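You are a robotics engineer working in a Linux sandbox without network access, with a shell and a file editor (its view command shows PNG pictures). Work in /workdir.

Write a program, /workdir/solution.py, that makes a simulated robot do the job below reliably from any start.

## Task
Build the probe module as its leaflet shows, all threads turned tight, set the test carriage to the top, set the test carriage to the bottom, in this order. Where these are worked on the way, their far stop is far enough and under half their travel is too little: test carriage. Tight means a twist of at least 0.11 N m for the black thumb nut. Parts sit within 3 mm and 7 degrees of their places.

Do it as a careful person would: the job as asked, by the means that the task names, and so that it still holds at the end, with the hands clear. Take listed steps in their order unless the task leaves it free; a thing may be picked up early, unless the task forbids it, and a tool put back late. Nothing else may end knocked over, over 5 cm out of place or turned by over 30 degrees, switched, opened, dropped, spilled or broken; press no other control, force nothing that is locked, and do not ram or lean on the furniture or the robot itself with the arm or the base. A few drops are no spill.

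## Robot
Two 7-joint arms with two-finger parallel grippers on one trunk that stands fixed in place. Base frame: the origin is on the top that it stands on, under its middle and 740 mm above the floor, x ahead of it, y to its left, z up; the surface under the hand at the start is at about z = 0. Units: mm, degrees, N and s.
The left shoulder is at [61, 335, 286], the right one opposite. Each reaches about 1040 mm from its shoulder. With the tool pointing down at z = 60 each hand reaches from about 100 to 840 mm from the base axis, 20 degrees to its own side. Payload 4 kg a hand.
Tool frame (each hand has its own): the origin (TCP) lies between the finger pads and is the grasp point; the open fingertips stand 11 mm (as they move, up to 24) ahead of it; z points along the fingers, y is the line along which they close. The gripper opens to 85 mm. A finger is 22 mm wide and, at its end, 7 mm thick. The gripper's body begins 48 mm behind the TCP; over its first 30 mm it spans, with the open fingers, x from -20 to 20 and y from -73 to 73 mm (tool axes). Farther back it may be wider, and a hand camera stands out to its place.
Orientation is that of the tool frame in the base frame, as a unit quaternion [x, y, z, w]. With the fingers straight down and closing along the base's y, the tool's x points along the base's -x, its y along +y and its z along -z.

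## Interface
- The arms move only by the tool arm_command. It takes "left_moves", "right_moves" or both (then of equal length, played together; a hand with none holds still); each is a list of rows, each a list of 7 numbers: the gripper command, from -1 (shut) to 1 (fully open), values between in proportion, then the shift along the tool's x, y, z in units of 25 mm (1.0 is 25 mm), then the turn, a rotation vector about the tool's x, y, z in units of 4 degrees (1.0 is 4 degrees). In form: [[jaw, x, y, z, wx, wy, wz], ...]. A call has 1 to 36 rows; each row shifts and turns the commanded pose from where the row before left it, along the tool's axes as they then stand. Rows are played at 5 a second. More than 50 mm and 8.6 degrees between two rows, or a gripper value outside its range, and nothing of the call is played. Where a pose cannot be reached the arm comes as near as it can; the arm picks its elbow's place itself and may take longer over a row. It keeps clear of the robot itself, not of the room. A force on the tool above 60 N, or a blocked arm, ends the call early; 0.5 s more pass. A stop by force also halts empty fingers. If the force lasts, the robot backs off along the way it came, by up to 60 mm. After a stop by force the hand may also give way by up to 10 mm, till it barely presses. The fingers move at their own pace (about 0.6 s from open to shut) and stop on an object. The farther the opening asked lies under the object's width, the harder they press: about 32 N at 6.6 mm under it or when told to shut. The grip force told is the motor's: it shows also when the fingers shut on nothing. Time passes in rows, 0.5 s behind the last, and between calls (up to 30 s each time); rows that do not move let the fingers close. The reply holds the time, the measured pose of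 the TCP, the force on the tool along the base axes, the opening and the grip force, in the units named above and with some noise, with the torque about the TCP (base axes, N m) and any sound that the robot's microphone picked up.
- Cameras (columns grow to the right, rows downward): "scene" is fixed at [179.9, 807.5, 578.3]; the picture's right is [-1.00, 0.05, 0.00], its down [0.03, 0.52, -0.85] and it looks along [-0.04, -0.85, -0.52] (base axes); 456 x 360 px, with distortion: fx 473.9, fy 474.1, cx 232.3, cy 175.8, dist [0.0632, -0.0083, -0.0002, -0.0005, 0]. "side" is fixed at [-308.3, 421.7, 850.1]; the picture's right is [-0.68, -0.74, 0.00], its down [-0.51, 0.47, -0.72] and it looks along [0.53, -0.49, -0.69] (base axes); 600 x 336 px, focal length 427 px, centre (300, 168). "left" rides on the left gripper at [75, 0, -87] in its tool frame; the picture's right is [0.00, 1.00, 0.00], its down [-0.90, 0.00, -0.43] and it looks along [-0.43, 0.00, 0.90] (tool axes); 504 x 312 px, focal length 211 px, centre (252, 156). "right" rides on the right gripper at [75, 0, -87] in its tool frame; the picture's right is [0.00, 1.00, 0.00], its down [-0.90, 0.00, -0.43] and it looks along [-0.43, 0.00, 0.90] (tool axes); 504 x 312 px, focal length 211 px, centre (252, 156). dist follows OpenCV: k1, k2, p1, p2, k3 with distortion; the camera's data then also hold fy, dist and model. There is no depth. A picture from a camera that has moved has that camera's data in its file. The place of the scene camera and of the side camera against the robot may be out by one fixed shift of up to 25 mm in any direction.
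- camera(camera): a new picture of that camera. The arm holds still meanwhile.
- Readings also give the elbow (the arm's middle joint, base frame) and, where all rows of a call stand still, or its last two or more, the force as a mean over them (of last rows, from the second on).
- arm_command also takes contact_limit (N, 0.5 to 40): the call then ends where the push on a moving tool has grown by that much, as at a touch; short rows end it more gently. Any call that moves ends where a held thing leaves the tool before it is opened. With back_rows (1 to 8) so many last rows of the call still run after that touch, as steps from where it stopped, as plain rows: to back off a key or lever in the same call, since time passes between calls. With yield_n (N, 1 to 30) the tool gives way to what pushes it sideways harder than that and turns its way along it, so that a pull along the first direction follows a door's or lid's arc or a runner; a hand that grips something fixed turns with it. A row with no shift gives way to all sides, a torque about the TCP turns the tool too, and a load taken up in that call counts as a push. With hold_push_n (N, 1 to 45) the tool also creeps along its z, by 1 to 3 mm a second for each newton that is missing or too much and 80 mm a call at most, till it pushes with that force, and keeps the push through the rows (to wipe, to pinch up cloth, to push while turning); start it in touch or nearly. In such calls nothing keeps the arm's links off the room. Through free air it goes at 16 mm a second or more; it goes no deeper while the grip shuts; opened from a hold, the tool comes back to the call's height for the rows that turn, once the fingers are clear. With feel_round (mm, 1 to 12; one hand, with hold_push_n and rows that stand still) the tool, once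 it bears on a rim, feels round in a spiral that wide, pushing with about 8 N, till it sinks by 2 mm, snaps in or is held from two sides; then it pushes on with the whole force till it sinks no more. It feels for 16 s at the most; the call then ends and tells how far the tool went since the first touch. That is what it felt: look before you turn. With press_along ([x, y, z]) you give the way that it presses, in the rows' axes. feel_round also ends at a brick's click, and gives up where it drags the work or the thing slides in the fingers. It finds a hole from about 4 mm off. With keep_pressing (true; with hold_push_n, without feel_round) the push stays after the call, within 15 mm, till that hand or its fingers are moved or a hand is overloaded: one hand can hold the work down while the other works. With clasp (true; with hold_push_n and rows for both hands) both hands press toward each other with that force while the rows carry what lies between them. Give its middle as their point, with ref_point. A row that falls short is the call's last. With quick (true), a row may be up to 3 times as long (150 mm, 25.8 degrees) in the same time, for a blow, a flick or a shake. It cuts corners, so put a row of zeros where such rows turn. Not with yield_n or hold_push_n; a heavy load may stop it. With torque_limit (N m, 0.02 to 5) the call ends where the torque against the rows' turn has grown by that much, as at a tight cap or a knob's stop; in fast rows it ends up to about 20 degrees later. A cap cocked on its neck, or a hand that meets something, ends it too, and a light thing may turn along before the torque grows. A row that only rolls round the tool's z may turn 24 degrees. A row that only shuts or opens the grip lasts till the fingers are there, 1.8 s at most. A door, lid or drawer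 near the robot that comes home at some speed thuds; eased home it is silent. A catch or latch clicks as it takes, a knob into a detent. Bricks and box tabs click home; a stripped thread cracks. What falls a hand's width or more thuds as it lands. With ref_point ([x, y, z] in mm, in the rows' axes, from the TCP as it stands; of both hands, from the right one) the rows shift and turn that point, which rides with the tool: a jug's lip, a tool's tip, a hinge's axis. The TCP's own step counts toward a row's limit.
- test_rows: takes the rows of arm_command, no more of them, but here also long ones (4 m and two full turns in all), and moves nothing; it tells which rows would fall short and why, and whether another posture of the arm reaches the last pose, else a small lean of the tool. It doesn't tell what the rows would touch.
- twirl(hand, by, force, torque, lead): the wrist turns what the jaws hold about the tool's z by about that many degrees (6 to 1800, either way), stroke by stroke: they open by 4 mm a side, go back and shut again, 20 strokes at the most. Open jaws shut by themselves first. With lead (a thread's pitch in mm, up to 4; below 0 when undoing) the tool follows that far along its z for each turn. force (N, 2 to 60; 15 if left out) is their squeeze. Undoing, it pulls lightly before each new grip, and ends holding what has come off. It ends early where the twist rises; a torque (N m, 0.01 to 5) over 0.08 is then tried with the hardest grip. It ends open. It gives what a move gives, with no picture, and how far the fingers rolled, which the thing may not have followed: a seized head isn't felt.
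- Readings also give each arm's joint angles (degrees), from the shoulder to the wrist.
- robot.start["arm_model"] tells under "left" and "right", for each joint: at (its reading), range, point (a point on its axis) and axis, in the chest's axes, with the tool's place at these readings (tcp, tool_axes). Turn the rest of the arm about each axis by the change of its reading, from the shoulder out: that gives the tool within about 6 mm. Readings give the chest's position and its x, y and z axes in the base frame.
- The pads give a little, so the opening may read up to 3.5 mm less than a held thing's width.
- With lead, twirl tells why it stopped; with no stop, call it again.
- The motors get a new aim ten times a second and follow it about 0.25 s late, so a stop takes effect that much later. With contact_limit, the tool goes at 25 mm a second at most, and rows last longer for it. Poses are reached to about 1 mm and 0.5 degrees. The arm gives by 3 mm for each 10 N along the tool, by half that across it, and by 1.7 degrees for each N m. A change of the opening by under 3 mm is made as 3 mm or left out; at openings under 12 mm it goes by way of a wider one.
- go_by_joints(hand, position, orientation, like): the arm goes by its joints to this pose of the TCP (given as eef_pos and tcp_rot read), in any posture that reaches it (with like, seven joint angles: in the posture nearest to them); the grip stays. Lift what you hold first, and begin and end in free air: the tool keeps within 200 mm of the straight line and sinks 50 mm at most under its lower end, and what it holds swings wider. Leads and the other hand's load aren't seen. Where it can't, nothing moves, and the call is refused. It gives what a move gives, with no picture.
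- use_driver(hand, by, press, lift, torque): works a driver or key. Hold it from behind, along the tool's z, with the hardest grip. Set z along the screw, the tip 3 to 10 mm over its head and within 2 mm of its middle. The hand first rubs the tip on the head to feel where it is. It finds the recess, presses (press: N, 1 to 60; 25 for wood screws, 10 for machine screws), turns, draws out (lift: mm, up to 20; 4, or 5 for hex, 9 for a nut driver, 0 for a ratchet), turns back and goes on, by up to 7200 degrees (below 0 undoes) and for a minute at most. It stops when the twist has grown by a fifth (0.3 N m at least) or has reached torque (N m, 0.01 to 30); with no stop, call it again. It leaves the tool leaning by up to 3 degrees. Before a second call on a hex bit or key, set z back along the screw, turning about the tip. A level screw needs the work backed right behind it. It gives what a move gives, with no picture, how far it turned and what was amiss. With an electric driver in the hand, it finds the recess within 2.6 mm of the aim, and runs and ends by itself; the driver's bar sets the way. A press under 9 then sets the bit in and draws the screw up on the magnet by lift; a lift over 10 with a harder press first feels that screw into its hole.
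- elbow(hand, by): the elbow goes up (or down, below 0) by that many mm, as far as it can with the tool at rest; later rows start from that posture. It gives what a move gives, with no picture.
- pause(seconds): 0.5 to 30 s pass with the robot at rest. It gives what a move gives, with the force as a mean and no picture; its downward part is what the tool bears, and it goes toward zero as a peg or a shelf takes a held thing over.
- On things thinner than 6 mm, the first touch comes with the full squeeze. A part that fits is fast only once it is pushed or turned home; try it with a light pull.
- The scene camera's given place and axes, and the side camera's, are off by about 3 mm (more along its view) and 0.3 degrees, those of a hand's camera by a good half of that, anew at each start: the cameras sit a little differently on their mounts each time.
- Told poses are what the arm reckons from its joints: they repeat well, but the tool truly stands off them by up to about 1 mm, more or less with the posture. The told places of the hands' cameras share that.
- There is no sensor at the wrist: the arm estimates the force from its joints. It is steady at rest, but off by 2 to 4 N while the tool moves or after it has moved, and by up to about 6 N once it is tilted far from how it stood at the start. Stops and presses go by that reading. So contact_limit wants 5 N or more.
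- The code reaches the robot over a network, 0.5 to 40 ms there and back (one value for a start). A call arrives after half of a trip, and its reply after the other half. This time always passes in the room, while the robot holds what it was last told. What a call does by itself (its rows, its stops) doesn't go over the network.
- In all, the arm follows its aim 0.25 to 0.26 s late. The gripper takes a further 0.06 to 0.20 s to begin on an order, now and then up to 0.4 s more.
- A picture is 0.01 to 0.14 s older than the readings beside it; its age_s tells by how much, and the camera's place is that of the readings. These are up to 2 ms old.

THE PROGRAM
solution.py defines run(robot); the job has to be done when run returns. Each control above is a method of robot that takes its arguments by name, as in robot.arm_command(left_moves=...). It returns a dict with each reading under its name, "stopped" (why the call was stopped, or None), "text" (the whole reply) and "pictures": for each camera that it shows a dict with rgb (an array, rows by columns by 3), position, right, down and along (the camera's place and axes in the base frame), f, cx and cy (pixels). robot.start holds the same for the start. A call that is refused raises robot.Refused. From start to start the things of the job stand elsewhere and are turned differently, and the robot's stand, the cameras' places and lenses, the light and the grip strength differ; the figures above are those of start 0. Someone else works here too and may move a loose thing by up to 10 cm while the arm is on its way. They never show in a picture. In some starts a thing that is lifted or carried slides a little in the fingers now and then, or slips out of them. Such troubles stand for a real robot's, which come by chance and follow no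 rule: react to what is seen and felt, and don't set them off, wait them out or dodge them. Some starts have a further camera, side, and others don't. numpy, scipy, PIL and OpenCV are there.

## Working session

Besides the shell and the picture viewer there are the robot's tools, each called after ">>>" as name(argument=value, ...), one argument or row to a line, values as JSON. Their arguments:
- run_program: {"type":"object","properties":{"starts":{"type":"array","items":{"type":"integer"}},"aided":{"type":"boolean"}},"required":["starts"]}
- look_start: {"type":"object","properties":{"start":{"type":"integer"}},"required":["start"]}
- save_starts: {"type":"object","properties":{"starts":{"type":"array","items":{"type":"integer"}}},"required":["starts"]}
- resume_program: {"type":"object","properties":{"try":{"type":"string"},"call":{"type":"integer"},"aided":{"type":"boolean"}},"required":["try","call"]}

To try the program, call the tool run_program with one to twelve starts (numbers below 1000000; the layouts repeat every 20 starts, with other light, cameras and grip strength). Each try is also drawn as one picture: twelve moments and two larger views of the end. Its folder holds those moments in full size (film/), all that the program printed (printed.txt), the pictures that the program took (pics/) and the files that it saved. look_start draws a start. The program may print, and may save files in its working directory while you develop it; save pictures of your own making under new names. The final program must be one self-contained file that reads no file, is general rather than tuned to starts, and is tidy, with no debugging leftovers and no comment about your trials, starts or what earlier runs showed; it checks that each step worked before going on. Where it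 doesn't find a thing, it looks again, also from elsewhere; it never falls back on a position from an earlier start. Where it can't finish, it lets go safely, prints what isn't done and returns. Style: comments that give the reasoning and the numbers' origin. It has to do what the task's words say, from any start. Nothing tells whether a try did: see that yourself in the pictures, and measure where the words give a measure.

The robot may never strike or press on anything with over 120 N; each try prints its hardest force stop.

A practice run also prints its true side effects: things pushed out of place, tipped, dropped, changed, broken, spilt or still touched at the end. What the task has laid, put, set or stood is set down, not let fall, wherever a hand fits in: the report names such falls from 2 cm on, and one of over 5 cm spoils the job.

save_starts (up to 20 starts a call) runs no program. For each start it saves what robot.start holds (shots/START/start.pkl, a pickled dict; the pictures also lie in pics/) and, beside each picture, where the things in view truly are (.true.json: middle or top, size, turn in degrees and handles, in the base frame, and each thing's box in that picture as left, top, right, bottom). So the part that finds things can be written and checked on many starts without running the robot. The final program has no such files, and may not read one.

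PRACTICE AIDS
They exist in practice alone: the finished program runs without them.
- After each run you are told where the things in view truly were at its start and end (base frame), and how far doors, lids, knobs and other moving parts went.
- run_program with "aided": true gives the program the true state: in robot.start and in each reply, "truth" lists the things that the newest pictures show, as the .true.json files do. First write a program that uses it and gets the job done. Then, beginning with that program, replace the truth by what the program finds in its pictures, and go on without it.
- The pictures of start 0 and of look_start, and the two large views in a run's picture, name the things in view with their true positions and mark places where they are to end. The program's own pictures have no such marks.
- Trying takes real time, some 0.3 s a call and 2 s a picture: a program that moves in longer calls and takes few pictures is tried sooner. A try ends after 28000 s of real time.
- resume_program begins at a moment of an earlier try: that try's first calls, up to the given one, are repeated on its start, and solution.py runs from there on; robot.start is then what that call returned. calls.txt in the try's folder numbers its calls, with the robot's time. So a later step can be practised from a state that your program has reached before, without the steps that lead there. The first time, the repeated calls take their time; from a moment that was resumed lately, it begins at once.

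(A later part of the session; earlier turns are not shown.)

View /workdir/tmp/a.png

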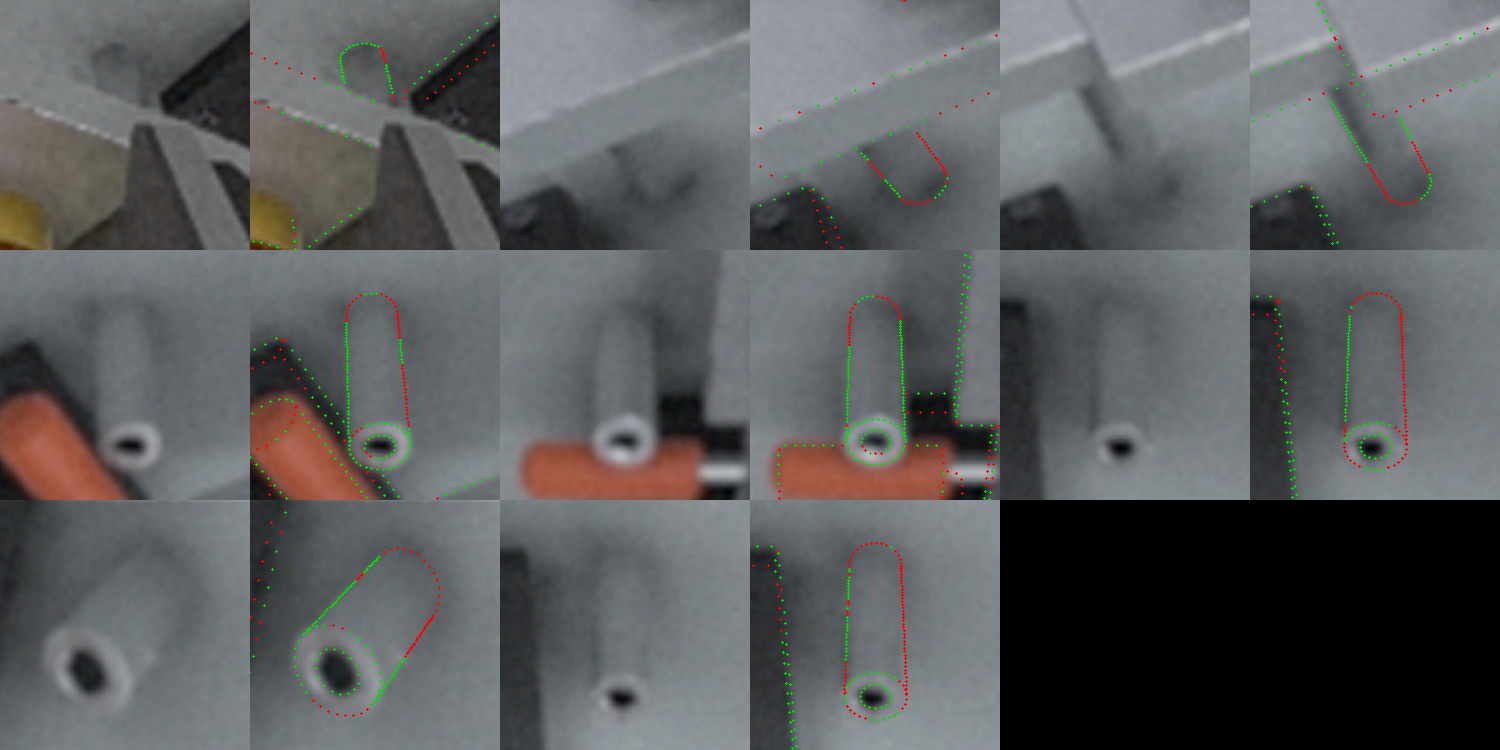

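```bash
cd /workdir && ls && wc -l dev/*.py && cat dev/job.py
```

```text
dev
pics
runs
shots
solution.py
start0
tmp
   321 dev/arm.py
    45 dev/base0.py
     6 dev/build.py
    65 dev/chain.py
    46 dev/dbg.py
    13 dev/e1.py
    43 dev/e2.py
    29 dev/e3.py
    34 dev/e4.py
    10 dev/e5.py
   101 dev/e6.py
    13 dev/e7.py
    11 dev/e8.py
    15 dev/e9.py
     2 dev/ed.py
   311 dev/find.py
   232 dev/geom.py
    13 dev/head.py
   791 dev/job.py
    91 dev/kin.py
   139 dev/models.py
   216 dev/see.py
   136 dev/shape.py
  2683 total


# ----------------------------------------------------------------------------- ways to take hold

def grasps(part, tipped, lows, pitches, asides):
    """Tool poses that pinch a part so that it can be put down resting `tipped`, each with a cost.

    The fingertips are then at one of the heights `lows`; `asides` shift them across the part.
    """
    kind, body = part.kind, part.shape.solids[0]
    frame = part.pose @ resting(kind, tipped).inverse    # rides with the part, and is level once it rests so
    centre = resting(kind, tipped) @ body.centre
    axis = part.pose @ (body.centre + np.arange(0.25 - body.half[2], body.half[2], 0.5)[:, None] * UP)
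    t = fingertip(width(kind))
    corners = np.array([[11, 0, t], [-11, 0, t]])
    floor = (part.pose @ part.shape.skin)[:, 2].min()
    for yaw in np.arange(0, 360.0, min(kind.period, 180) or 15):
        for pitch in pitches:
            R = pointing(yaw, float(pitch))
            lean = angle(frame.R @ R[:, 2], -UP)
            # The fingers have to close level, and across the part's axis.
            if lean > 66 or np.abs(np.array([UP, part.pose.z]) @ frame.R @ R[:, 1]).max() > 0.15:
                continue
            for low in lows:
                for aside in asides:
                    p = centre - (t - 10) * R[:, 2] + aside * turn(UP, yaw) @ X
                    p[2] = low - (corners @ R.T)[:, 2].min()
                    tool = frame @ Pose(p, R)
                    tool = tool.shifted(max(0, floor + 1.8 - (tool @ corners)[:, 2].min()) * UP)
                    x, _, z = (tool.inverse @ axis).T
                    held = 0.5 * ((np.abs(x) < 9.5) & (z < t - 1)).sum()    # mm of its length that lie between the pads
                    if held > 4:
                        yield tool, lean / 5 + abs(aside) / 2 + max(0, 7 - held) + abs(low - lows[0]) / 4


def back(pose, by):
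    return pose @ Pose([0, 0, -by])


# ----------------------------------------------------------------------------- the job

HOVER = STUD_TOP + 14    # the height of a part's underside while it is lined up over the plate
AWKWARD = 30.0    # a grasp that costs more than this is very flat or very tight
RAISED = 65.0    # the carriage is lifted by this much to get at what lies under it: less than half its travel


class Job:
    def __init__(self, robot):
        if DBG.job: self.__dict__ = DBG.job; return  #dbg
        robot = Spy(robot)  #dbg
        self.link = Link(robot)
        DBG.link = self.link  #dbg
        self.arms = [Arm(self.link, name) for name in ("left", "right")]
        self.bench = Bench([Thing(MAST, Pose())] + [Thing(ARM_FOOT, Pose(arm.chain.shoulder)) for arm in self.arms])
        self.holder_shift = np.zeros(3)    # how far the holder has been slid from its place
        self.tries = []    # the tool poses that have been looked or grasped from in this step

    # ---- getting about

    def other(self, arm):
        return self.arms[arm is self.arms[0]]

    def back_off(self, arm, things):
        """Gets a hand clear: up or back along its fingers, and once it is above the studs, to wherever there is room."""
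        stations, lift = [arm.pose], self.bench.raised if self.bench.stand else 0
        while len(stations) < 8 and hand_gaps(arm.hand, stations[-1:], things, arm.load, LOOSE_TOP)[0] < SPARE:
            here, ways = stations[-1], [UP]
            if hand_gaps(arm.hand, [here], [], arm.load, STUD_TOP + lift)[0] > 5:
                ways += [unit(way) for way in lattice([-1, 0, 1], [-1, 0, 1], [0, 1]) if way[:2].any()]
            if not arm.part or here.p[2] < PLATE + lift:
                ways.append(-here.z)
            ways = [here.way_to(here.shifted(25 * way), 5, 8) for way in ways]
            stations.append(max(ways, key=lambda way: np.minimum(clearance(arm.hand, way, things), SPARE).sum())[-1])
        note('  back off',[p.p.round() for p in stations])  #dbg
        arm.slide(*stations, pace=(15, 8))

    def travel(self, arm, posture, things):
        """Takes an arm to a posture. Its way by the joints is not exactly known, so that has to begin in the clear."""
        if hand_gaps(arm.hand, [arm.pose], things, arm.load, LOOSE_TOP)[0] < ROOM:
            self.back_off(arm, things)
        travel(arm, posture, things + self.other(arm).as_things())

    def park(self, arm, things):
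        if np.abs(arm.joints - PARKED)[:6].max() > 2:
            self.travel(arm, PARKED, things)
        arm.busy = False

    def begin(self, plan, things=None):
        """Takes an arm to the first pose of a plan, with the other one out of its way."""
        arm, things = plan.arm, things or self.bench.things()
        self.park(self.other(arm), things)
        arm.busy = True
        if not arm.part and arm.asked > plan.opening + 20:
            arm.set_opening(plan.opening)
        self.travel(arm, plan.posture, things)
        if not arm.part:
            arm.asked = plan.opening
        arm.slide(plan.route[0])

    @staticmethod
    def is_at(plan):
        return plan.arm.busy and np.abs(plan.posture - plan.arm.joints).max() < 12

    def tried(self, tool):
        """How often a pose within 45 mm and 21 degrees of this one has been tried in this step."""
        return sum(np.linalg.norm(tool.p - other.p) < 45 and np.trace(tool.R.T @ other.R) > 2.87 for other in self.tries)

    # ---- looking

    def survey(self):
        """Looks the whole bench over from above the height of anything on it."""
        # Nothing is known yet, so the hands stay high and the elbows within 110 mm outside the shoulders.
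        unknown = [box(100, 900, -600, 700, 0, 290), box(-400, 900, -600, self.arms[1].chain.shoulder[1] - 110, 0, 1200)]
        things = self.bench.fixed + [Thing(Shape([solid], 400), Pose()) for solid in unknown]
        views = [arm.look() for arm in self.arms]
        for arm in self.arms:
            if arm.pose.p[2] < 345:
                arm.slide(arm.pose.shifted((345 - arm.pose.p[2]) * UP))
        for shift in (0, 80):
            for arm in self.arms:
                for x, y, yaw in ((220, 250, -90), (420, 250, -90), (420, 20, -90), (220, 20, -90), (300, 130, 0)):
                    pose = Pose([x + shift, arm.side * (y + shift), 335], pointing(arm.side * yaw))
                    if plan := cheapest([Option(0, [pose], 85)], [arm], things):
                        self.begin(plan, things)
                        views.append(arm.look())
            if self.bench.find_stand(views):
                return self.bench.update(views, REACHED)
        raise Trouble("the test stand was not found")

    def inspect(self, spot, sought=None):
        """Looks at a spot on the bench from somewhere that shows the ground about it; from elsewhere each time."""
        things = self.bench.things()
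        ground = lattice([-20, 0, 20], [-20, 0, 20], [8]) + [*spot[:2], 0]
        ground = ground[np.min([thing.distance(ground) for thing in self.bench.steady], 0) > 3]
        options = []
        for yaw, pitch, distance in lattice(np.arange(0, 360, 30), [0, 20, 40], [240, 280]) if len(ground) else ():
            # The spot is to show 12 degrees above the picture's middle, clear of the fingers.
            R = pointing(yaw, pitch)
            camera = ground.mean(0) - distance * pointing(yaw, pitch + 13)[:, 2]
            hidden = 1 - in_sight(camera, ground, self.bench.steady).mean()
            tool = Pose(camera - R @ self.arms[0].nominal.p, R)
            options.append(Option(25 * hidden + pitch / 20 + 6 * self.tried(tool), [tool], 60))
        if plan := cheapest(options, self.arms, things):
            note('INSPECT',np.round(spot),plan.arm.name,round(plan.route[0].yaw),round(180-plan.route[0].tilt),round(plan.cost,1))  #dbg
            self.tries += plan.route
            self.begin(plan)
            self.bench.update([plan.arm.look()], square(spot, 170), sought)

    def locate(self, kind):
        """A likely sighting of a kind. Hints are followed up by turns with a search under the plate and from the hand outward."""
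        bench = self.bench
        for again in (False, True):
            hand = max(self.arms, key=lambda arm: arm.busy).pose.p * [1, 1, 0]
            spots = sorted(lattice(np.arange(110, 600, 200), np.arange(-330, 400, 170), [0]), key=lambda spot: np.linalg.norm(spot - hand))
            spots = [*bench.stand @ np.array([[-35.0, 0, 0], [45, 0, 0]]), *spots]
            followed, searched = [], 0
            while searched < len(spots):
                hints = sorted((part for part in bench.sightings if part.kind is kind), key=lambda part: -part.score)
                if bench.best(kind) and bench.best(kind).score > LIKELY:
                    return bench.best(kind)
                hints = [part.middle for part in hints if sum(np.linalg.norm(part.middle - spot) < 25 for spot in followed) < 2]
                if hints and len(followed) <= searched:
                    followed.append(hints[0])
                    self.inspect(hints[0], kind)
                else:
                    self.inspect(spots[searched], kind)
                    searched += 1
            if not again and bench.raised < 10:
                self.move_carriage(RAISED)
        raise Lost(f"the {kind.name} was not found")

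    # ---- taking a part

    def vantage(self, above, x):
        """A pose for a first look at the plate, far enough from the one above the seat at x to give depth."""
        return above.shifted(((35 if x < 10 else -30) - x) * self.bench.stand.R[:, 0])

    def place_options(self, kind, grip, x):
        """Ways to bring a part that is held like this home: a pose to look from, one above the seat, and the seat."""
        for yaw in np.arange(0, 360.0, kind.period or 15):
            home = self.bench.carriage.pose @ Pose([x, 0, kind.seat], turn(UP, yaw)) @ grip.inverse
            above = home.shifted((HOVER - kind.seat) * UP)
            cost = abs(wrap(home.yaw - self.bench.stand.yaw, 180)) / 30
            yield Option(cost, [self.vantage(above, x), above, home], round(width(kind)) + 7)

    def plan_place(self, arm, kind, grip, x, things):
        return cheapest(self.place_options(kind, grip, x), [arm], things)

    def plan_aside(self, arm, kind, grip, tipped, things):
        """A way to stand a part that is held like this on a free spot between the robot and the stand's sides."""
        if kind is BOARD and not tipped:
            homes = [holder.pose @ grip.inverse for holder in things if holder.shape is HOLDER.shape]
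            return cheapest([Option(0, [down.shifted(90 * UP), down], 46) for down in homes], [arm], things)
        spots = self.bench.stand @ lattice(np.arange(-160, 41, 40), np.arange(-200, 181, 40), [0])
        spots = spots[spots[:, 0] > 140]
        room = np.min([thing.distance(spots + z * UP) for thing in things for z in (10, 45)], 0) - kind.shape.radius
        merit = np.linalg.norm(spots - arm.pose.p * [1, 1, 0], axis=1) / 100 + np.maximum(70 - room, 0) / 8
        options = []
        for i in [i for i in np.argsort(merit)[:8] if room[i] > 25]:
            for yaw in np.arange(0, 360.0, 30):
                rest = Pose(spots[i], turn(UP, yaw)) @ resting(kind, tipped)
                # The hand that rights a lying part comes from its top, so that should point away from the stand.
                outward = np.sign((self.bench.stand.inverse @ spots[i])[1]) * self.bench.stand.R[:, 1]
                down = rest @ grip.inverse
                options.append(Option(merit[i] + 5 * bool(tipped) * (1 - rest.z @ outward), [down.shifted(90 * UP), down],
                                      min(round(width(kind)) + 14, 85)))
        return cheapest(options, [arm], things)

    def plan_pick(self, part, x):
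        """How to take a part for its seat at x, and how it is to rest if it must be put down first (else None).

        With no x, it is only to be put elsewhere.
        """
        kind, things = part.kind, self.bench.things(part)
        rise = (17 if kind is BOARD and part.pose.tilt < 20 else 2) * UP    # the board has to come out of its slot

        def attempt(tipped, ways, onward):
            options = [Option(cost + extra + 10 * self.tried(tool), [back(tool, 120), back(tool, 50), tool],
                              min(round(width(kind)) + room, 85))
                       for tool, cost in ways for room, extra in ((14, 0), (7, 3))]
            known = {}

            def further(arm, plan):
                grip = plan.route[-1].inverse @ part.pose
                skin = part.pose @ part.shape.skin
                shown = max(in_sight(tool @ arm.mount.p, skin, things).mean() for tool in plan.route[:2])
                way_out = along([tool.shifted(rise) @ grip for tool in plan.route[::-1]])
                room = clearance(part.shape, way_out, things)
                if shown < 0.6 or room.min() < min(room[0], 2) - 1:
                    return np.inf
                # Grips that differ by a turn of the part that leaves it the same are put down in the same way.
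                rested = resting(kind, tipped) @ grip.inverse
                heading = wrap(rested.yaw, kind.period or 1) if not tipped else rested.yaw
                key = (arm, round(heading / 20), *np.round(grip.p), *np.round(grip.z, 1))
                if key not in known:
                    known[key] = onward(arm, grip)
                return 6 * (1 - shown) + known[key].cost / 2 if known[key] else np.inf

            return cheapest(options, self.arms, things, further)

        if x is not None and self.bench.raised < 10:
            pitches = range(-45, 46, 15) if kind.period > 90 else range(-30, 31, 15)
            ways = grasps(part, 0, (kind.low, kind.low + 2.5, kind.low + 8), pitches, (0, -4, 4))
            if plan := attempt(0, ways, lambda arm, grip: self.plan_place(arm, kind, grip, x, things)):
                return plan, None
        if kind is BOARD and not part.lying:
            return None, None
        # A hand can right a part by a quarter turn at most. One that is upside down, or lies the wrong way, is laid down first.
        for tipped in (0, *kind.rests[:part.pose.tilt > 20]):
            lows = sorted({max(1.8, kind.low + by) for by in (8, 0, -8, -16)}, key=lambda low: abs(low - kind.low))
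            ways = grasps(part, tipped, [1.8, 5] if tipped else lows, (0, 15, 30, 35, 45, -15, -30, -45, -55, -60, -65), (0, -6, 6))
            if plan := attempt(tipped, ways, lambda arm, grip: self.plan_aside(arm, kind, grip, tipped, things)):
< truncated lines 285-550 >
....arange(0, 360.0, 15):
            touch = Pose(top + (fingertip(0) + 1) * UP, pointing(yaw))
            options.append(Option(0, [touch.shifted(max(HOVER - top[2], excess + 15) * UP), touch], 0))
        plan = cheapest(options, self.arms, self.bench.things(part))
        if not plan:
            raise Trouble(f"the fingers cannot get at the {part.kind.name}")
        arm, (above, touch) = plan.arm, plan.route
        self.begin(plan)
        arm.set_opening(0)
        arm.slide(touch.shifted((excess + 8) * UP), pace=(20, 8))
        arm.feel_to((touch.shifted(-3 * UP), 1.5))
        note('  touch',(arm.pose.p-touch.p).round(1),arm.force)  #dbg
        arm.press(max(part.kind.push, 20), rows=8)
        note('  pressed',(arm.pose.p-touch.p).round(1),arm.force)  #dbg
        arm.ease()
        arm.slide(above, pace=(15, 8))

    def excess(self, part):
        """Looks at a part on the plate from the side: by how many mm does it stand too high? None if it is not there."""
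        bench, options = self.bench, []
        spot, mount = part.middle, self.arms[0].nominal
        for bearing, yaw, pitch in lattice([-120, -105, -90, -75, -60, 60, 75, 90, 105, 120], np.arange(0, 360, 30), [0, 25]):
            # From 45 degrees above, a millimetre of height makes most of a pixel.
            eye, R = spot + 150 * (bench.stand.R @ turn(UP, bearing) @ X + UP), pointing(yaw, pitch)
            right, down, depth = (spot - eye) @ R @ mount.R
            if abs(right) < 0.9 * depth and -0.5 * depth < down < 0.15 * depth:
                best = 115 if part.kind is BOARD else 90    # from right beside it, the board would be seen edge-on
                tool = Pose(eye - R @ mount.p, R)
                options.append(Option(abs(abs(bearing) - best) / 10 + 6 * self.tried(tool), [tool], 36))
        plan = cheapest(options, self.arms, bench.things())
        if not plan:
            raise Trouble(f"there is no view of the {part.kind.name}")
        self.tries += plan.route
        self.begin(plan)
        view = plan.arm.look()
        others = bench.things(part)
        # One view leaves the distance open, but that is the same for the part as for the plate.
        carriage = refine(bench.carriage, [view], bench.things(bench.carriage), [1.1, 1.1, 0.3, 0.01, 0.01, 0.1], search=1.6)
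        seen = Thing(part.shape, carriage @ bench.carriage.pose.inverse @ part.pose)
        shifts = lattice([-0.7, 0, 0.7], [0], np.arange(-2.5, 24, 0.5))
        # Upright edges tell nothing of the height, so each edge counts by how far it moves when the part is raised.
        edges = view.outline(seen, others)
        weights = np.abs((unit(view.project(edges.points + UP) - edges.pixels) * edges.normals).sum(1))
        scores = view.agreement(edges, shifts) @ weights / max(weights.sum(), 15) if len(weights) else np.zeros(len(shifts))
        keep('check',dict(call=DBG.calls,kind=part.kind.name,pose=(seen.pose.p,seen.pose.R),camera=(view.camera.p,view.camera.R)))  #dbg
        # Rings along a part, such as the spring's coils, repeat; the seat is given the benefit of the doubt.
        best = (scores * np.where(shifts[:, 2] < 2, 1, 0.85)).argmax()
        seen.pose = seen.pose.shifted(shifts[best])
        score = scores[best] * (0.3 + 0.7 * paint_share(seen, [Cues(view, bench.steady)], others))
        note('CHECK',part.kind.name,shifts[best],round(scores[best],2),round(score,2),'else',shifts[(scores*(shifts[:,2]>2.9)).argmax()],(scores*(shifts[:,2]>2.9)).max().round(2),(carriage.p-bench.carriage.pose.p).round(1),plan.arm.name,round(plan.route[0].yaw),part.middle.round(1),true(part.kind.name,part.middle))  #dbg
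        return shifts[best, 2] if score > HINT else None

    def check(self, part):
        """Makes sure that a part that has been put in sits in its place; one that stands proud is pressed down first."""
        excess = self.excess(part)
        if excess is None or excess > 2:
            excess = self.excess(part)
        if excess is not None and excess > 2 and part.kind is not NUT:
            self.press_home(part, excess)
            excess = self.excess(part)
        if excess is not None and excess <= 2:
            return
        # A nut that stands proud is turned again; any other part is loose again.
        if excess is None or part.kind is not NUT:
            self.bench.seated.remove(part)
        if excess is not None:
            part.pose, part.score = part.pose.shifted(excess * UP), SURE
            self.bench.sightings += [part] * (part.kind is not NUT)
        raise Trouble(f"the {part.kind.name} does not sit in its place")

    def tighten(self, nut, x):
        """Screws a nut down onto the cover, stroke by stroke, till it is tight."""
        bench, options = self.bench, []
        rise = (NUT.low + fingertip(width(NUT))) * UP
        to_go = nut.pose.p[2] - bench.raised - NUT_TIGHT
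        for yaw, sweep in lattice(np.arange(0, 360, 15), [180, 120]):
            grip = Pose(nut.pose.p + rise, pointing(yaw))
            route = [self.vantage(grip.shifted(19 * UP), x), grip.shifted(19 * UP), grip]
            route += [grip.shifted(-to_go * UP).turned(a) for a in np.linspace(0, sweep, 5)[1:]]
            options.append(Option(1500 / sweep, route, 27))
        plan = cheapest(options, self.arms, bench.things(nut))
        if not plan:
            raise Trouble("there is no room to turn the thumb nut")
        arm, (_, above, grip, *_, end) = plan.arm, plan.route
        note('TIGHTEN',arm.name,round(grip.yaw),round(end.yaw),round(plan.cost,1),plan.posture.round())  #dbg
        self.begin(plan)
        views = [arm.look()]
        arm.slide(above)
        self.sight_stand(views + [arm.look()])
        grip = Pose(nut.pose.p + rise, grip.R)
        if arm.feel_to((grip, 5)) and arm.pose.p[2] > grip.p[2] + 2.5:
            raise Trouble("the fingers met something on their way to the thumb nut")

        def rolled(pose):
            return wrap(grip.yaw - pose.yaw - 150) + 150

        def roll(pose, by):
            return [pose.turned(a) for a in np.linspace(0, by, int(abs(by) / 23.5) + 2)]

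        def stroke(by, **limit):
            """Shuts, turns, opens and turns back; tells whether the turn was stopped, and how far it went."""
            arm.asked = 0
            # A first row that stands still lasts till the fingers are shut or open. The hand then bears down a little,
            # or it would lift the carriage by the nut.
            stopped = arm.play([arm.aim] + roll(arm.aim.shifted(-1.5 * UP), by), **limit)
            if arm.opening < width(NUT) - 5:
                raise Trouble("the thumb nut is not between the fingers")
            advance = max(rolled(arm.pose), 10) / 360 * THREAD_PITCH
            nut.pose = nut.pose.shifted(-np.clip(to_go, 0, advance) * UP)
            note('  stroke',round(to_go-advance,2),(arm.pose.p-nut.pose.p-rise).round(1),round(rolled(arm.pose)),arm.opening,arm.force,arm.reading('moment'))  #dbg
            arm.asked = plan.opening
            arm.play(roll(arm.aim, -rolled(arm.aim)) + [Pose(nut.pose.p + rise, grip.R)], rest=0)
            if to_go < .5 and TRACE_NUT: arm.look(); note('    nut',true('nut',nut.middle))  #dbg
            return bool(stopped), advance

        # The wrist's torque reading wanders by 0.15 N m, so the nut is taken to be down once three strokes have been
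        # stopped by a rise of 0.3 N m, or else once it has been given two turns more than it should need.
        stops = 0
        while stops < 3 and to_go > -2 * THREAD_PITCH:
            stopped, advance = stroke(rolled(end), **({"torque_limit": 0.3} if to_go < THREAD_PITCH / 2 else {}))
            stops, to_go = stops + stopped, to_go - advance
        # The last stroke goes on till the pads slip on the nut: that takes 0.14 N m with a grip of 22 N, 0.25 with 39 N.
        stroke(rolled(end))
        arm.slide(above, pace=(15, 8))

    def build_in(self, kind, x):
        """One step of the leaflet. After trouble it goes on from where it got to."""
        bench = self.bench
        there = [part for part in bench.seated if part.kind is kind and abs((bench.stand.inverse @ part.pose.p)[0] - x) < 10]
        part = there[0] if there else self.place(self.fetch(kind, x), x)
        if kind is NUT:
            self.tighten(part, x)
        elif kind.push > 15:
            self.press_home(part, 2)
        self.check(part)
        self.tries.clear()
        self.return_holder()

    def return_holder(self):
        """Slides the holder back as far as there is room, if it has been moved by much: within 50 mm it counts as in place."""
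        for _ in range(3):
            off = np.linalg.norm(self.holder_shift)
            if off > 35:
                with suppress(Blocked):
                    self.slide_holder([self.holder_shift * (left / off - 1) for left in (0, 10, 20, 30)])

    # ---- the carriage

    def plan_carriage(self, heights):
        """A way to take the carriage by its handle, and to go to these heights with it."""
        bench, options = self.bench, []
        bare = Thing(Shape(CARRIAGE.solids[:-1], 2.5), bench.carriage.pose)
        for yaw, lean, outward in lattice([90, -90], [10, 20, 30, 45], [0, 7, 14, 20]):
            # The fingers close across the handle, and lean away from the module.
            R = bench.stand.R @ pointing(yaw, lean * np.sign(yaw))
            tool = Pose(bench.carriage.pose @ (HANDLE - outward * Y) - (fingertip(15) - 9) * R[:, 2], R)
            ends = [tool.shifted((height - bench.raised) * UP) for height in (max(heights), heights[-1])]
            route = [back(tool, 110), back(tool, 50), tool, *ends, back(ends[-1], 110)]
            for opening in (32, 24):
                gap = clearance(gripper(opening), along(route[:3]), [bare] + bench.seated).min()
                if gap > 2:
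                    options.append(Option(lean / 15 + outward / 4 + max(0, 10 - gap) + (opening < 30), route, opening))
        return cheapest(options, self.arms, bench.things(bench.carriage, *bench.seated))

    def move_carriage(self, *heights):
        """Takes the carriage by its handle to each of these heights in turn; it is eased against the stops at the ends."""
        bench, handle = self.bench, self.bench.stand @ HANDLE
        for attempt in range(4):
            if plan := self.plan_carriage(heights):
                break
            # What is in the way may only have been seen badly.
            if attempt == 2:
                self.clear_about(handle)
            self.inspect(handle)
        else:
            raise Blocked("there is no way to the carriage's handle")
        arm, before = plan.arm, bench.carriage.pose
        note('CARRIAGE',heights,arm.name,round(plan.route[2].yaw),round(180-plan.route[2].tilt),(before.inverse@plan.route[2]).p.round(1),plan.opening,round(plan.cost,1),plan.posture.round())  #dbg
        self.begin(plan)
        views = [arm.look()]
        arm.slide(plan.route[1])
        self.sight_stand(views + [arm.look()])
        tool = bench.carriage.pose @ before.inverse @ plan.route[2]
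        arm.slide(back(tool, 30))
        if arm.feel_to((tool, 5)) and np.linalg.norm(arm.pose.p - tool.p) > 3:
            raise Trouble("the fingers met something on their way to the handle")
        arm.set_opening(0)
        note('  shut',arm.opening,(arm.pose.p-tool.p).round(1),arm.force)  #dbg
        reached = []
        if 11 < arm.opening < 18:
            below = arm.pose.p[2] - bench.raised
            for height in heights:
                way = np.sign(height - bench.raised)
                goal = Pose([*tool.p[:2], below + height], tool.R)
                legs = [(goal.shifted(-8 * way * UP), 5), (goal.shifted(4 * way * UP), 2)] if height in (0, TRAVEL) else [(goal, 5)]
                touched = arm.feel_to(*legs, limit=15)
                self.link.call("pause", seconds=1.0)
                bench.move_carriage(bench.carriage.pose.shifted((np.clip(arm.pose.p[2] - below, 0, TRAVEL) - bench.raised) * UP))
                note('  moved',round(bench.raised,1),touched,arm.force,arm.opening)  #dbg
                arm.look(); note('  truth',true('carriage'))  #dbg
                reached.append(abs(bench.raised - height) < 3)
            # The hand gives way after a touch, and takes the carriage with it.
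            if heights[-1] == 0:
                arm.press(4)
            arm.ease()
        arm.set_opening(plan.opening)
        arm.slide(back(arm.aim, 50), pace=(15, 8))
        views = [arm.look()]
        arm.slide(back(arm.aim, 60))
        self.sight_stand(views + [arm.look()])
        note('  truth',true('carriage'))  #dbg
        if not (reached and all(reached) and abs(bench.raised - heights[-1]) < 3):
            self.inspect(handle)
            raise Trouble("the carriage did not go where it should")

    # ---- the whole

    def recover(self):
        """After trouble: gets the hands clear and empty."""
        for arm in self.arms:
            if arm.part and arm.opening < width(arm.part.kind) - 5:
                arm.part = None
            if arm.busy:
                if not arm.part and arm.asked == 0:
                    arm.set_opening(min(arm.opening + 10, 85))
                self.back_off(arm, self.bench.things() if self.bench.stand else [])
            if arm.part:
                self.set_aside(arm)

    def persist(self, step):
        """Tries a step till it goes without trouble, up to five times."""
        why = None
        for _ in range(5):
            try:
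                if why:
                    self.recover()
                return step()
            except Lost:
                raise
            except Trouble as trouble:
                why = str(trouble)
                if isinstance(trouble, Dropped):
                    for arm in self.arms:
                        arm.part = None
            note('TROUBLE',why); DBG.troubles+=1  #dbg
            if DBG.troubles>MAX_TROUBLES: raise Lost('practice: '+why)  #dbg
        raise Trouble(why)

    def finish(self):
        self.recover()
        for arm in self.arms:
            if self.bench.stand:
                self.park(arm, self.bench.things())


def run(robot):
    resumed = restore(robot)  #dbg
    job = Job(robot)
    steps = [("finding the things", job.survey)]
    steps += [(f"the {kind.name}", lambda kind=kind, x=x: job.build_in(kind, x)) for kind, x in STEPS]
    steps += [("the carriage's run to the top and the bottom", lambda: job.move_carriage(TRAVEL, 0))]
    if resumed: steps = steps[-resumed[1]:]  #dbg
    try:
        while steps:
            save(job,len(steps))  #dbg
            job.persist(steps[0][1])
            steps.pop(0)
    except Trouble as trouble:
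        print(f"Stopped, because {trouble}. Not done: {', '.join(name for name, _ in steps)}.")
    try:
        job.persist(job.finish)
    except Trouble as trouble:
        print(f"The hands are not clear, because {trouble}.")
    note('END',len(steps))  #dbg
```

```bash
cd /workdir && sed -n 283,552p dev/job.py
```

```text
                        self.move_carriage(0)
        raise Trouble(f"the {kind.name} could not be taken")

    def make_room(self, part, attempt):
        """Gets out of a hand's way what may hinder it at a part: by turns the carriage, and the nearest loose thing."""
        bench = self.bench
        with suppress(Blocked):
            if part.kind is BOARD and not part.lying and attempt % 2:
                self.clear_holder(part)
            elif bench.by_carriage(part) and attempt % 2:
                self.move_carriage(RAISED if bench.raised < 10 else 0)
            else:
                self.clear_about(part.middle, part)

    def clear_about(self, spot, *but):
        """Puts the loose thing that stands nearest to a spot elsewhere, unless it is somebody else's."""
        near = [part for part in self.bench.loose if part.kind is not STRANGER and part not in but
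                and 3 < part.distance(spot) < 60 and not (part.kind is BOARD and not part.lying)]
        for part in sorted(near, key=lambda part: part.distance(spot)):
            note('CLEAR',part.kind.name,part.middle.round())  #dbg
            if part.kind is HOLDER:
                shifts = 30 * turn(UP, np.arange(0, 360.0, 30)) @ X
                return self.slide_holder(sorted(shifts, key=lambda shift: -part.distance(spot - shift))[:4])
            plan, tipped = self.plan_pick(part, None)
            if plan:
                self.begin(plan)
                if self.pick(part, plan, [plan.arm.look()]):
                    self.set_aside(plan.arm, tipped)
                return None
        return None

    def take_hold(self, part, plan, views):
        """Shuts the fingers on a part after a second look from nearer; tells whether it is between them."""
        arm, bench, kind = plan.arm, self.bench, part.kind
        far, near, tool = plan.route[:3]
        others, grip = bench.things(part), tool.inverse @ part.pose
        self.tries.append(tool)
        arm.asked = plan.opening
        arm.slide(far, near)
        views = views + [arm.look()]
        there = bench.confirm(part, views)
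        tool = part.pose @ grip.inverse
        if not there or hand_gaps(arm.hand, [tool], others)[0] < -0.5:
            arm.slide(far)
            self.inspect(part.middle, kind)
            return False
        arm.slide(back(tool, 45))
        if arm.feel_to((tool, 5)) and np.linalg.norm(arm.pose.p - tool.p) > 2.5:
            raise Trouble(f"the fingers met something on their way to the {kind.name}")
        # Shutting centres the part between the fingers.
        grip.p[[0, 2]] = (arm.pose.inverse @ part.pose).p[[0, 2]]
        arm.set_opening(0)
        note('  shut',arm.opening,arm.reading('gripper_force'),(arm.pose.p-tool.p).round(1),arm.force)  #dbg
        bench.sightings = [other for other in bench.sightings if not other.overlaps(part)]
        if not -4 < arm.opening - width(kind) < 2.5:
            arm.set_opening(min(max(plan.opening, arm.opening + 8), 85))
            arm.slide(near, far, pace=(15, 8))
            self.inspect(part.middle, kind)
            return False
        arm.grip = grip
        self.tries.pop()
        return True

    def pick(self, part, plan, views):
        """Takes a part and lifts it clear; tells whether it is in the hand."""
        if not self.take_hold(part, plan, views):
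            return False
        arm, kind, grip, others = plan.arm, part.kind, plan.arm.grip, self.bench.things(part)
        arm.part, tool = part, arm.aim
        # The part still stands on the bench, so its height is known, and one view tells where it is across the pads.
        view = arm.look()
        self.see_load(arm,View({'rgb':view.rgb,'f':view.f,'cx':view.centre[0]+.5,'cy':view.centre[1]+.5},view.camera,view.own),view.tool)  #dbg
        seen = refine(Thing(part.shape, view.tool @ grip), [view], others, [2, 0.2, 0.01, 0.01, 0.01, 0.01], view.tool.R, 2.4)
        arm.grip = view.tool.inverse @ seen
        note('  grip',(arm.grip.p-grip.p).round(1))  #dbg
        rise = (17 if kind is BOARD else 2) * UP
        arm.slide(tool.shifted(rise), back(tool, 50).shifted(rise), pace=(8, 8))
        arm.slide(back(tool, 120).shifted(rise))
        self.see_load(arm)  #dbg
        return True

    def slide_holder(self, shifts):
        """Slides the holder along the bench by one of these shifts; the earlier ones are preferred."""
        bench, holder = self.bench, self.locate(HOLDER)
        load = [part for part in bench.loose if part.kind is BOARD and holder.distance(part.middle) < 12]
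        things = bench.things(holder, *load)
        options = []
        for rank, shift in enumerate(shifts):
            room = clearance(holder.shape, along([holder.pose, holder.pose.shifted(shift)]), things)
            if room.min() > min(room[0], 4) - 0.5:
                for tool, cost in grasps(holder, 0, [HOLDER.low], range(-45, 46, 15), [0]):
                    route = [back(tool, 120), back(tool, 50), tool, tool.shifted(shift), back(tool.shifted(shift), 60)]
                    options.append(Option(cost + 3 * np.sqrt(rank), route, 50))
        plan = cheapest(options, self.arms, things)
        if not plan:
            raise Blocked("the holder cannot be moved")
        arm, shift = plan.arm, plan.route[3].p - plan.route[2].p
        note('HOLDER',holder.pose.p.round(),shift,arm.name,round(plan.cost,1))  #dbg
        self.begin(plan)
        if self.take_hold(holder, plan, [arm.look()]):
            before = arm.pose.p
            arm.feel_to((arm.aim.shifted(shift + 0.5 * UP), 4), limit=10)
            shift = (arm.pose.p - before) * [1, 1, 0]
            for part in (holder, *load):
                part.pose = part.pose.shifted(shift)
            bench.sightings.append(holder)
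            self.holder_shift = self.holder_shift + shift
            arm.ease()
            arm.set_opening(plan.opening)
            arm.slide(back(arm.aim, 60), pace=(15, 8))

    def clear_holder(self, board):
        """Slides the holder to where a hand has room to take the board straight from above."""
        things = [thing for thing in self.bench.things(board) if thing.shape is not HOLDER.shape]
        tools = [tool for tool, _ in grasps(board, 0, [BOARD.low], [0], [0])]
        shifts = lattice(np.arange(-120, 121, 10), np.arange(-120, 121, 10), [0])
        room = np.max([clearance(gripper(50), [tool.shifted(shift + z * UP) for shift in shifts for z in (0, 40, 80)], things)
                       .reshape(-1, 3).min(1) for tool in tools], 0)
        self.slide_holder(sorted(shifts[(room > 10) & shifts.any(1)], key=np.linalg.norm)[:40])

    def see_load(self, arm, v=None, t=None):
        """A view past the load, after checking that it is still there."""
        view = v or arm.look()
        if v: view.tool = t  #dbg
        load = Thing(arm.part.shape, view.tool @ arm.grip)
        out = []  #dbg
        for sp in ([3,.3,.01,.01,.01,.01],[3,.3,3,.01,4,.01]):  #dbg
            p = refine(load,[view],[],sp,view.tool.R); d = view.tool.inverse @ p  #dbg
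            out += [(d.p-arm.grip.p).round(1),Rotation.from_matrix(d.R@arm.grip.R.T).as_rotvec(degrees=True)[1].round(1),match(Thing(load.shape,p),[view])[0].round(2)]  #dbg
        note('  in hand',match(load,[view])[0].round(2),*out,'w',arm.opening,'true',[((np.array(t[0])-load.middle)@view.tool.R,t[1]) for t in true(arm.part.kind.name,load.middle)])  #dbg
        keep('hand',dict(call=DBG.calls,kind=arm.part.kind.name,grip=(arm.grip.p,arm.grip.R),tool=(view.tool.p,view.tool.R),camera=(view.camera.p,view.camera.R),opening=arm.opening,true=true(arm.part.kind.name,load.middle)))  #dbg
        if arm.opening < width(arm.part.kind) - 5:
            raise Dropped(f"the {arm.part.kind.name} is no longer in the hand")
        view.own.append(load)
        return view

    # ---- putting a part down

    def let_go(self, arm, opening):
        part, arm.part = arm.part, None
        part.pose = arm.pose @ arm.grip
        arm.ease()
        arm.set_opening(opening)
        return part

    def set_aside(self, arm, tipped=0):
        """Stands the load on a free spot of the bench."""
        kind = arm.part.kind
        for looked in range(4):
            plan = self.plan_aside(arm, kind, arm.grip, tipped, self.bench.things())
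            if not plan:
                break
            above, down = plan.route
            note('ASIDE',down.p.round(),round(down.yaw),round(180-down.tilt),plan.posture.round())  #dbg
            if looked and self.is_at(plan):
                arm.slide(above, down.shifted(15 * UP), pace=(20, 8))
                arm.feel_to((down.shifted(3 * UP), 4), (down.shifted(-6 * UP), 1), limit=5)
                note('  down',(arm.pose.p-down.p).round(1),arm.force)  #dbg
                part = self.let_go(arm, plan.opening)
                part.pose, part.score = down @ arm.grip, SURE + 0.1
                self.bench.sightings.append(part)
                return arm.slide(down.shifted(30 * UP), above, pace=(15, 8))
            self.begin(plan)
            self.bench.update([self.see_load(arm)], square((down @ arm.grip).p, 120))
        raise Trouble(f"there is no free spot for the {kind.name}")

    def sight_stand(self, views):
        """Fits the carriage to views from this posture; they share the arm's small errors, which so drop out."""
        bench = self.bench
        before = bench.carriage.pose  #dbg
        bench.move_carriage(refine(bench.carriage, views, bench.things(bench.carriage), [1.1, 1.1, 0.7, 0.01, 0.01, 0.2], search=1.6))
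        note('  stand',(bench.carriage.pose.p-before.p).round(1),bench.carriage.pose.p.round(1),round(bench.carriage.pose.yaw,2),match(bench.carriage,views,bench.things(bench.carriage))[0].round(2))  #dbg

    def insert(self, arm, home):
        """Lowers the load toward its seat, feeling for the way in where it catches; tells whether it got there."""
        kind = arm.part.kind
        mouth = kind.mouth - kind.seat

        def excess():
            return arm.pose.p[2] - home.p[2]

        def up(by):
            return Pose([*arm.aim.p[:2], home.p[2] + by], home.R)

        arm.feel_to((up(mouth + 3), 5), (up(mouth - 3), 1.5), (up(2), 4), (up(-2), 1.2))
        note('  insert',(arm.pose.p-home.p).round(1),arm.force)  #dbg
        slack = 5 if kind is WHEEL else 2.2
        if excess() > slack:
            # A chamfer often takes it in by itself.
            arm.press(7, rows=10)
            note('  nudge',(arm.pose.p-home.p).round(1),arm.force)  #dbg
        for _ in range(2):
            if excess() > slack:
                arm.press(9, rows=3, feel_round=2 if kind is BOARD else 4)
                note('  feel',(arm.pose.p-home.p).round(1),arm.force)  #dbg
                arm.ease()
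        # The pads hold a little over 20 N by friction.
        arm.press(min(kind.push, 15))
        note('  press',(arm.pose.p-home.p).round(1),arm.force)  #dbg
        # It may have slid down in the fingers; 3 mm past the mouth it stays in when let go, and is then checked by eye.
        # The board also goes all the way down beside its slot, 4.9 mm off.
        return excess() < min(mouth - 3, 8) and np.linalg.norm((arm.pose.p - home.p)[:2]) < (2.5 if kind is BOARD else 6)

    def place(self, arm, x):
        """Brings the load to its seat and gives it; if it will not go in, it is set aside."""
        bench, kind = self.bench, arm.part.kind
        for _ in range(3):
            plan = self.plan_place(arm, kind, arm.grip, x, bench.things())
            if not plan:
                break
            note('PLACE',kind.name,'yaw',round(plan.route[2].yaw),'cost',round(plan.cost,1),plan.posture.round())  #dbg
            self.begin(plan)
            views = [self.see_load(arm)]
            arm.slide(plan.route[1])
            views.append(self.see_load(arm))
            before = bench.carriage.pose
            self.sight_stand(views)
            _, above, home = [bench.carriage.pose @ before.inverse @ pose for pose in plan.route]
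            arm.slide(above)
            if not self.insert(arm, home):
                arm.ease()
                arm.slide(Pose([*arm.pose.p[:2], above.p[2]], above.R), pace=(10, 8))
                continue
            part = self.let_go(arm, plan.opening)
            part.pose = bench.carriage.pose @ Pose([x, 0, kind.seat], (bench.carriage.pose.inverse @ home @ arm.grip).R)
            bench.seated.append(part)
            arm.slide(Pose([*arm.pose.p[:2], above.p[2]], arm.aim.R), pace=(15, 8))
            return part
        self.set_aside(arm)
        raise Trouble(f"the {kind.name} would not go into its place")

    def press_home(self, part, excess):
        """Pushes a part the last of its way with the shut fingertips."""
        top = part.pose @ (part.shape.skin[:, 2].max() * UP)
        options = []
        for yaw in np.arange(0, 360.0, 15):
            touch = Pose(top + (fingertip(0) + 1) * UP, pointing(yaw))
            options.append(Option(0, [touch.shifted(max(HOVER - top[2], excess + 15) * UP), touch], 0))
        plan = cheapest(options, self.arms, self.bench.things(part))
        if not plan:
            raise Trouble(f"the fingers cannot get at the {part.kind.name}")
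        arm, (above, touch) = plan.arm, plan.route
        self.begin(plan)
        arm.set_opening(0)
        arm.slide(touch.shifted((excess + 8) * UP), pace=(20, 8))
        arm.feel_to((touch.shifted(-3 * UP), 1.5))
        note('  touch',(arm.pose.p-touch.p).round(1),arm.force)  #dbg
        arm.press(max(part.kind.push, 20), rows=8)
        note('  pressed',(arm.pose.p-touch.p).round(1),arm.force)  #dbg
        arm.ease()
        arm.slide(above, pace=(15, 8))

    def excess(self, part):
        """Looks at a part on the plate from the side: by how many mm does it stand too high? None if it is not there."""
        bench, options = self.bench, []
        spot, mount = part.middle, self.arms[0].nominal
        for bearing, yaw, pitch in lattice([-120, -105, -90, -75, -60, 60, 75, 90, 105, 120], np.arange(0, 360, 30), [0, 25]):
            # From 45 degrees above, a millimetre of height makes most of a pixel.
            eye, R = spot + 150 * (bench.stand.R @ turn(UP, bearing) @ X + UP), pointing(yaw, pitch)
            right, down, depth = (spot - eye) @ R @ mount.R
            if abs(right) < 0.9 * depth and -0.5 * depth < down < 0.15 * depth:
                best = 115 if part.kind is BOARD else 90    # from right beside it, the board would be seen edge-on
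                tool = Pose(eye - R @ mount.p, R)
                options.append(Option(abs(abs(bearing) - best) / 10 + 6 * self.tried(tool), [tool], 36))
        plan = cheapest(options, self.arms, bench.things())
        if not plan:
            raise Trouble(f"there is no view of the {part.kind.name}")
        self.tries += plan.route
        self.begin(plan)
        view = plan.arm.look()
```

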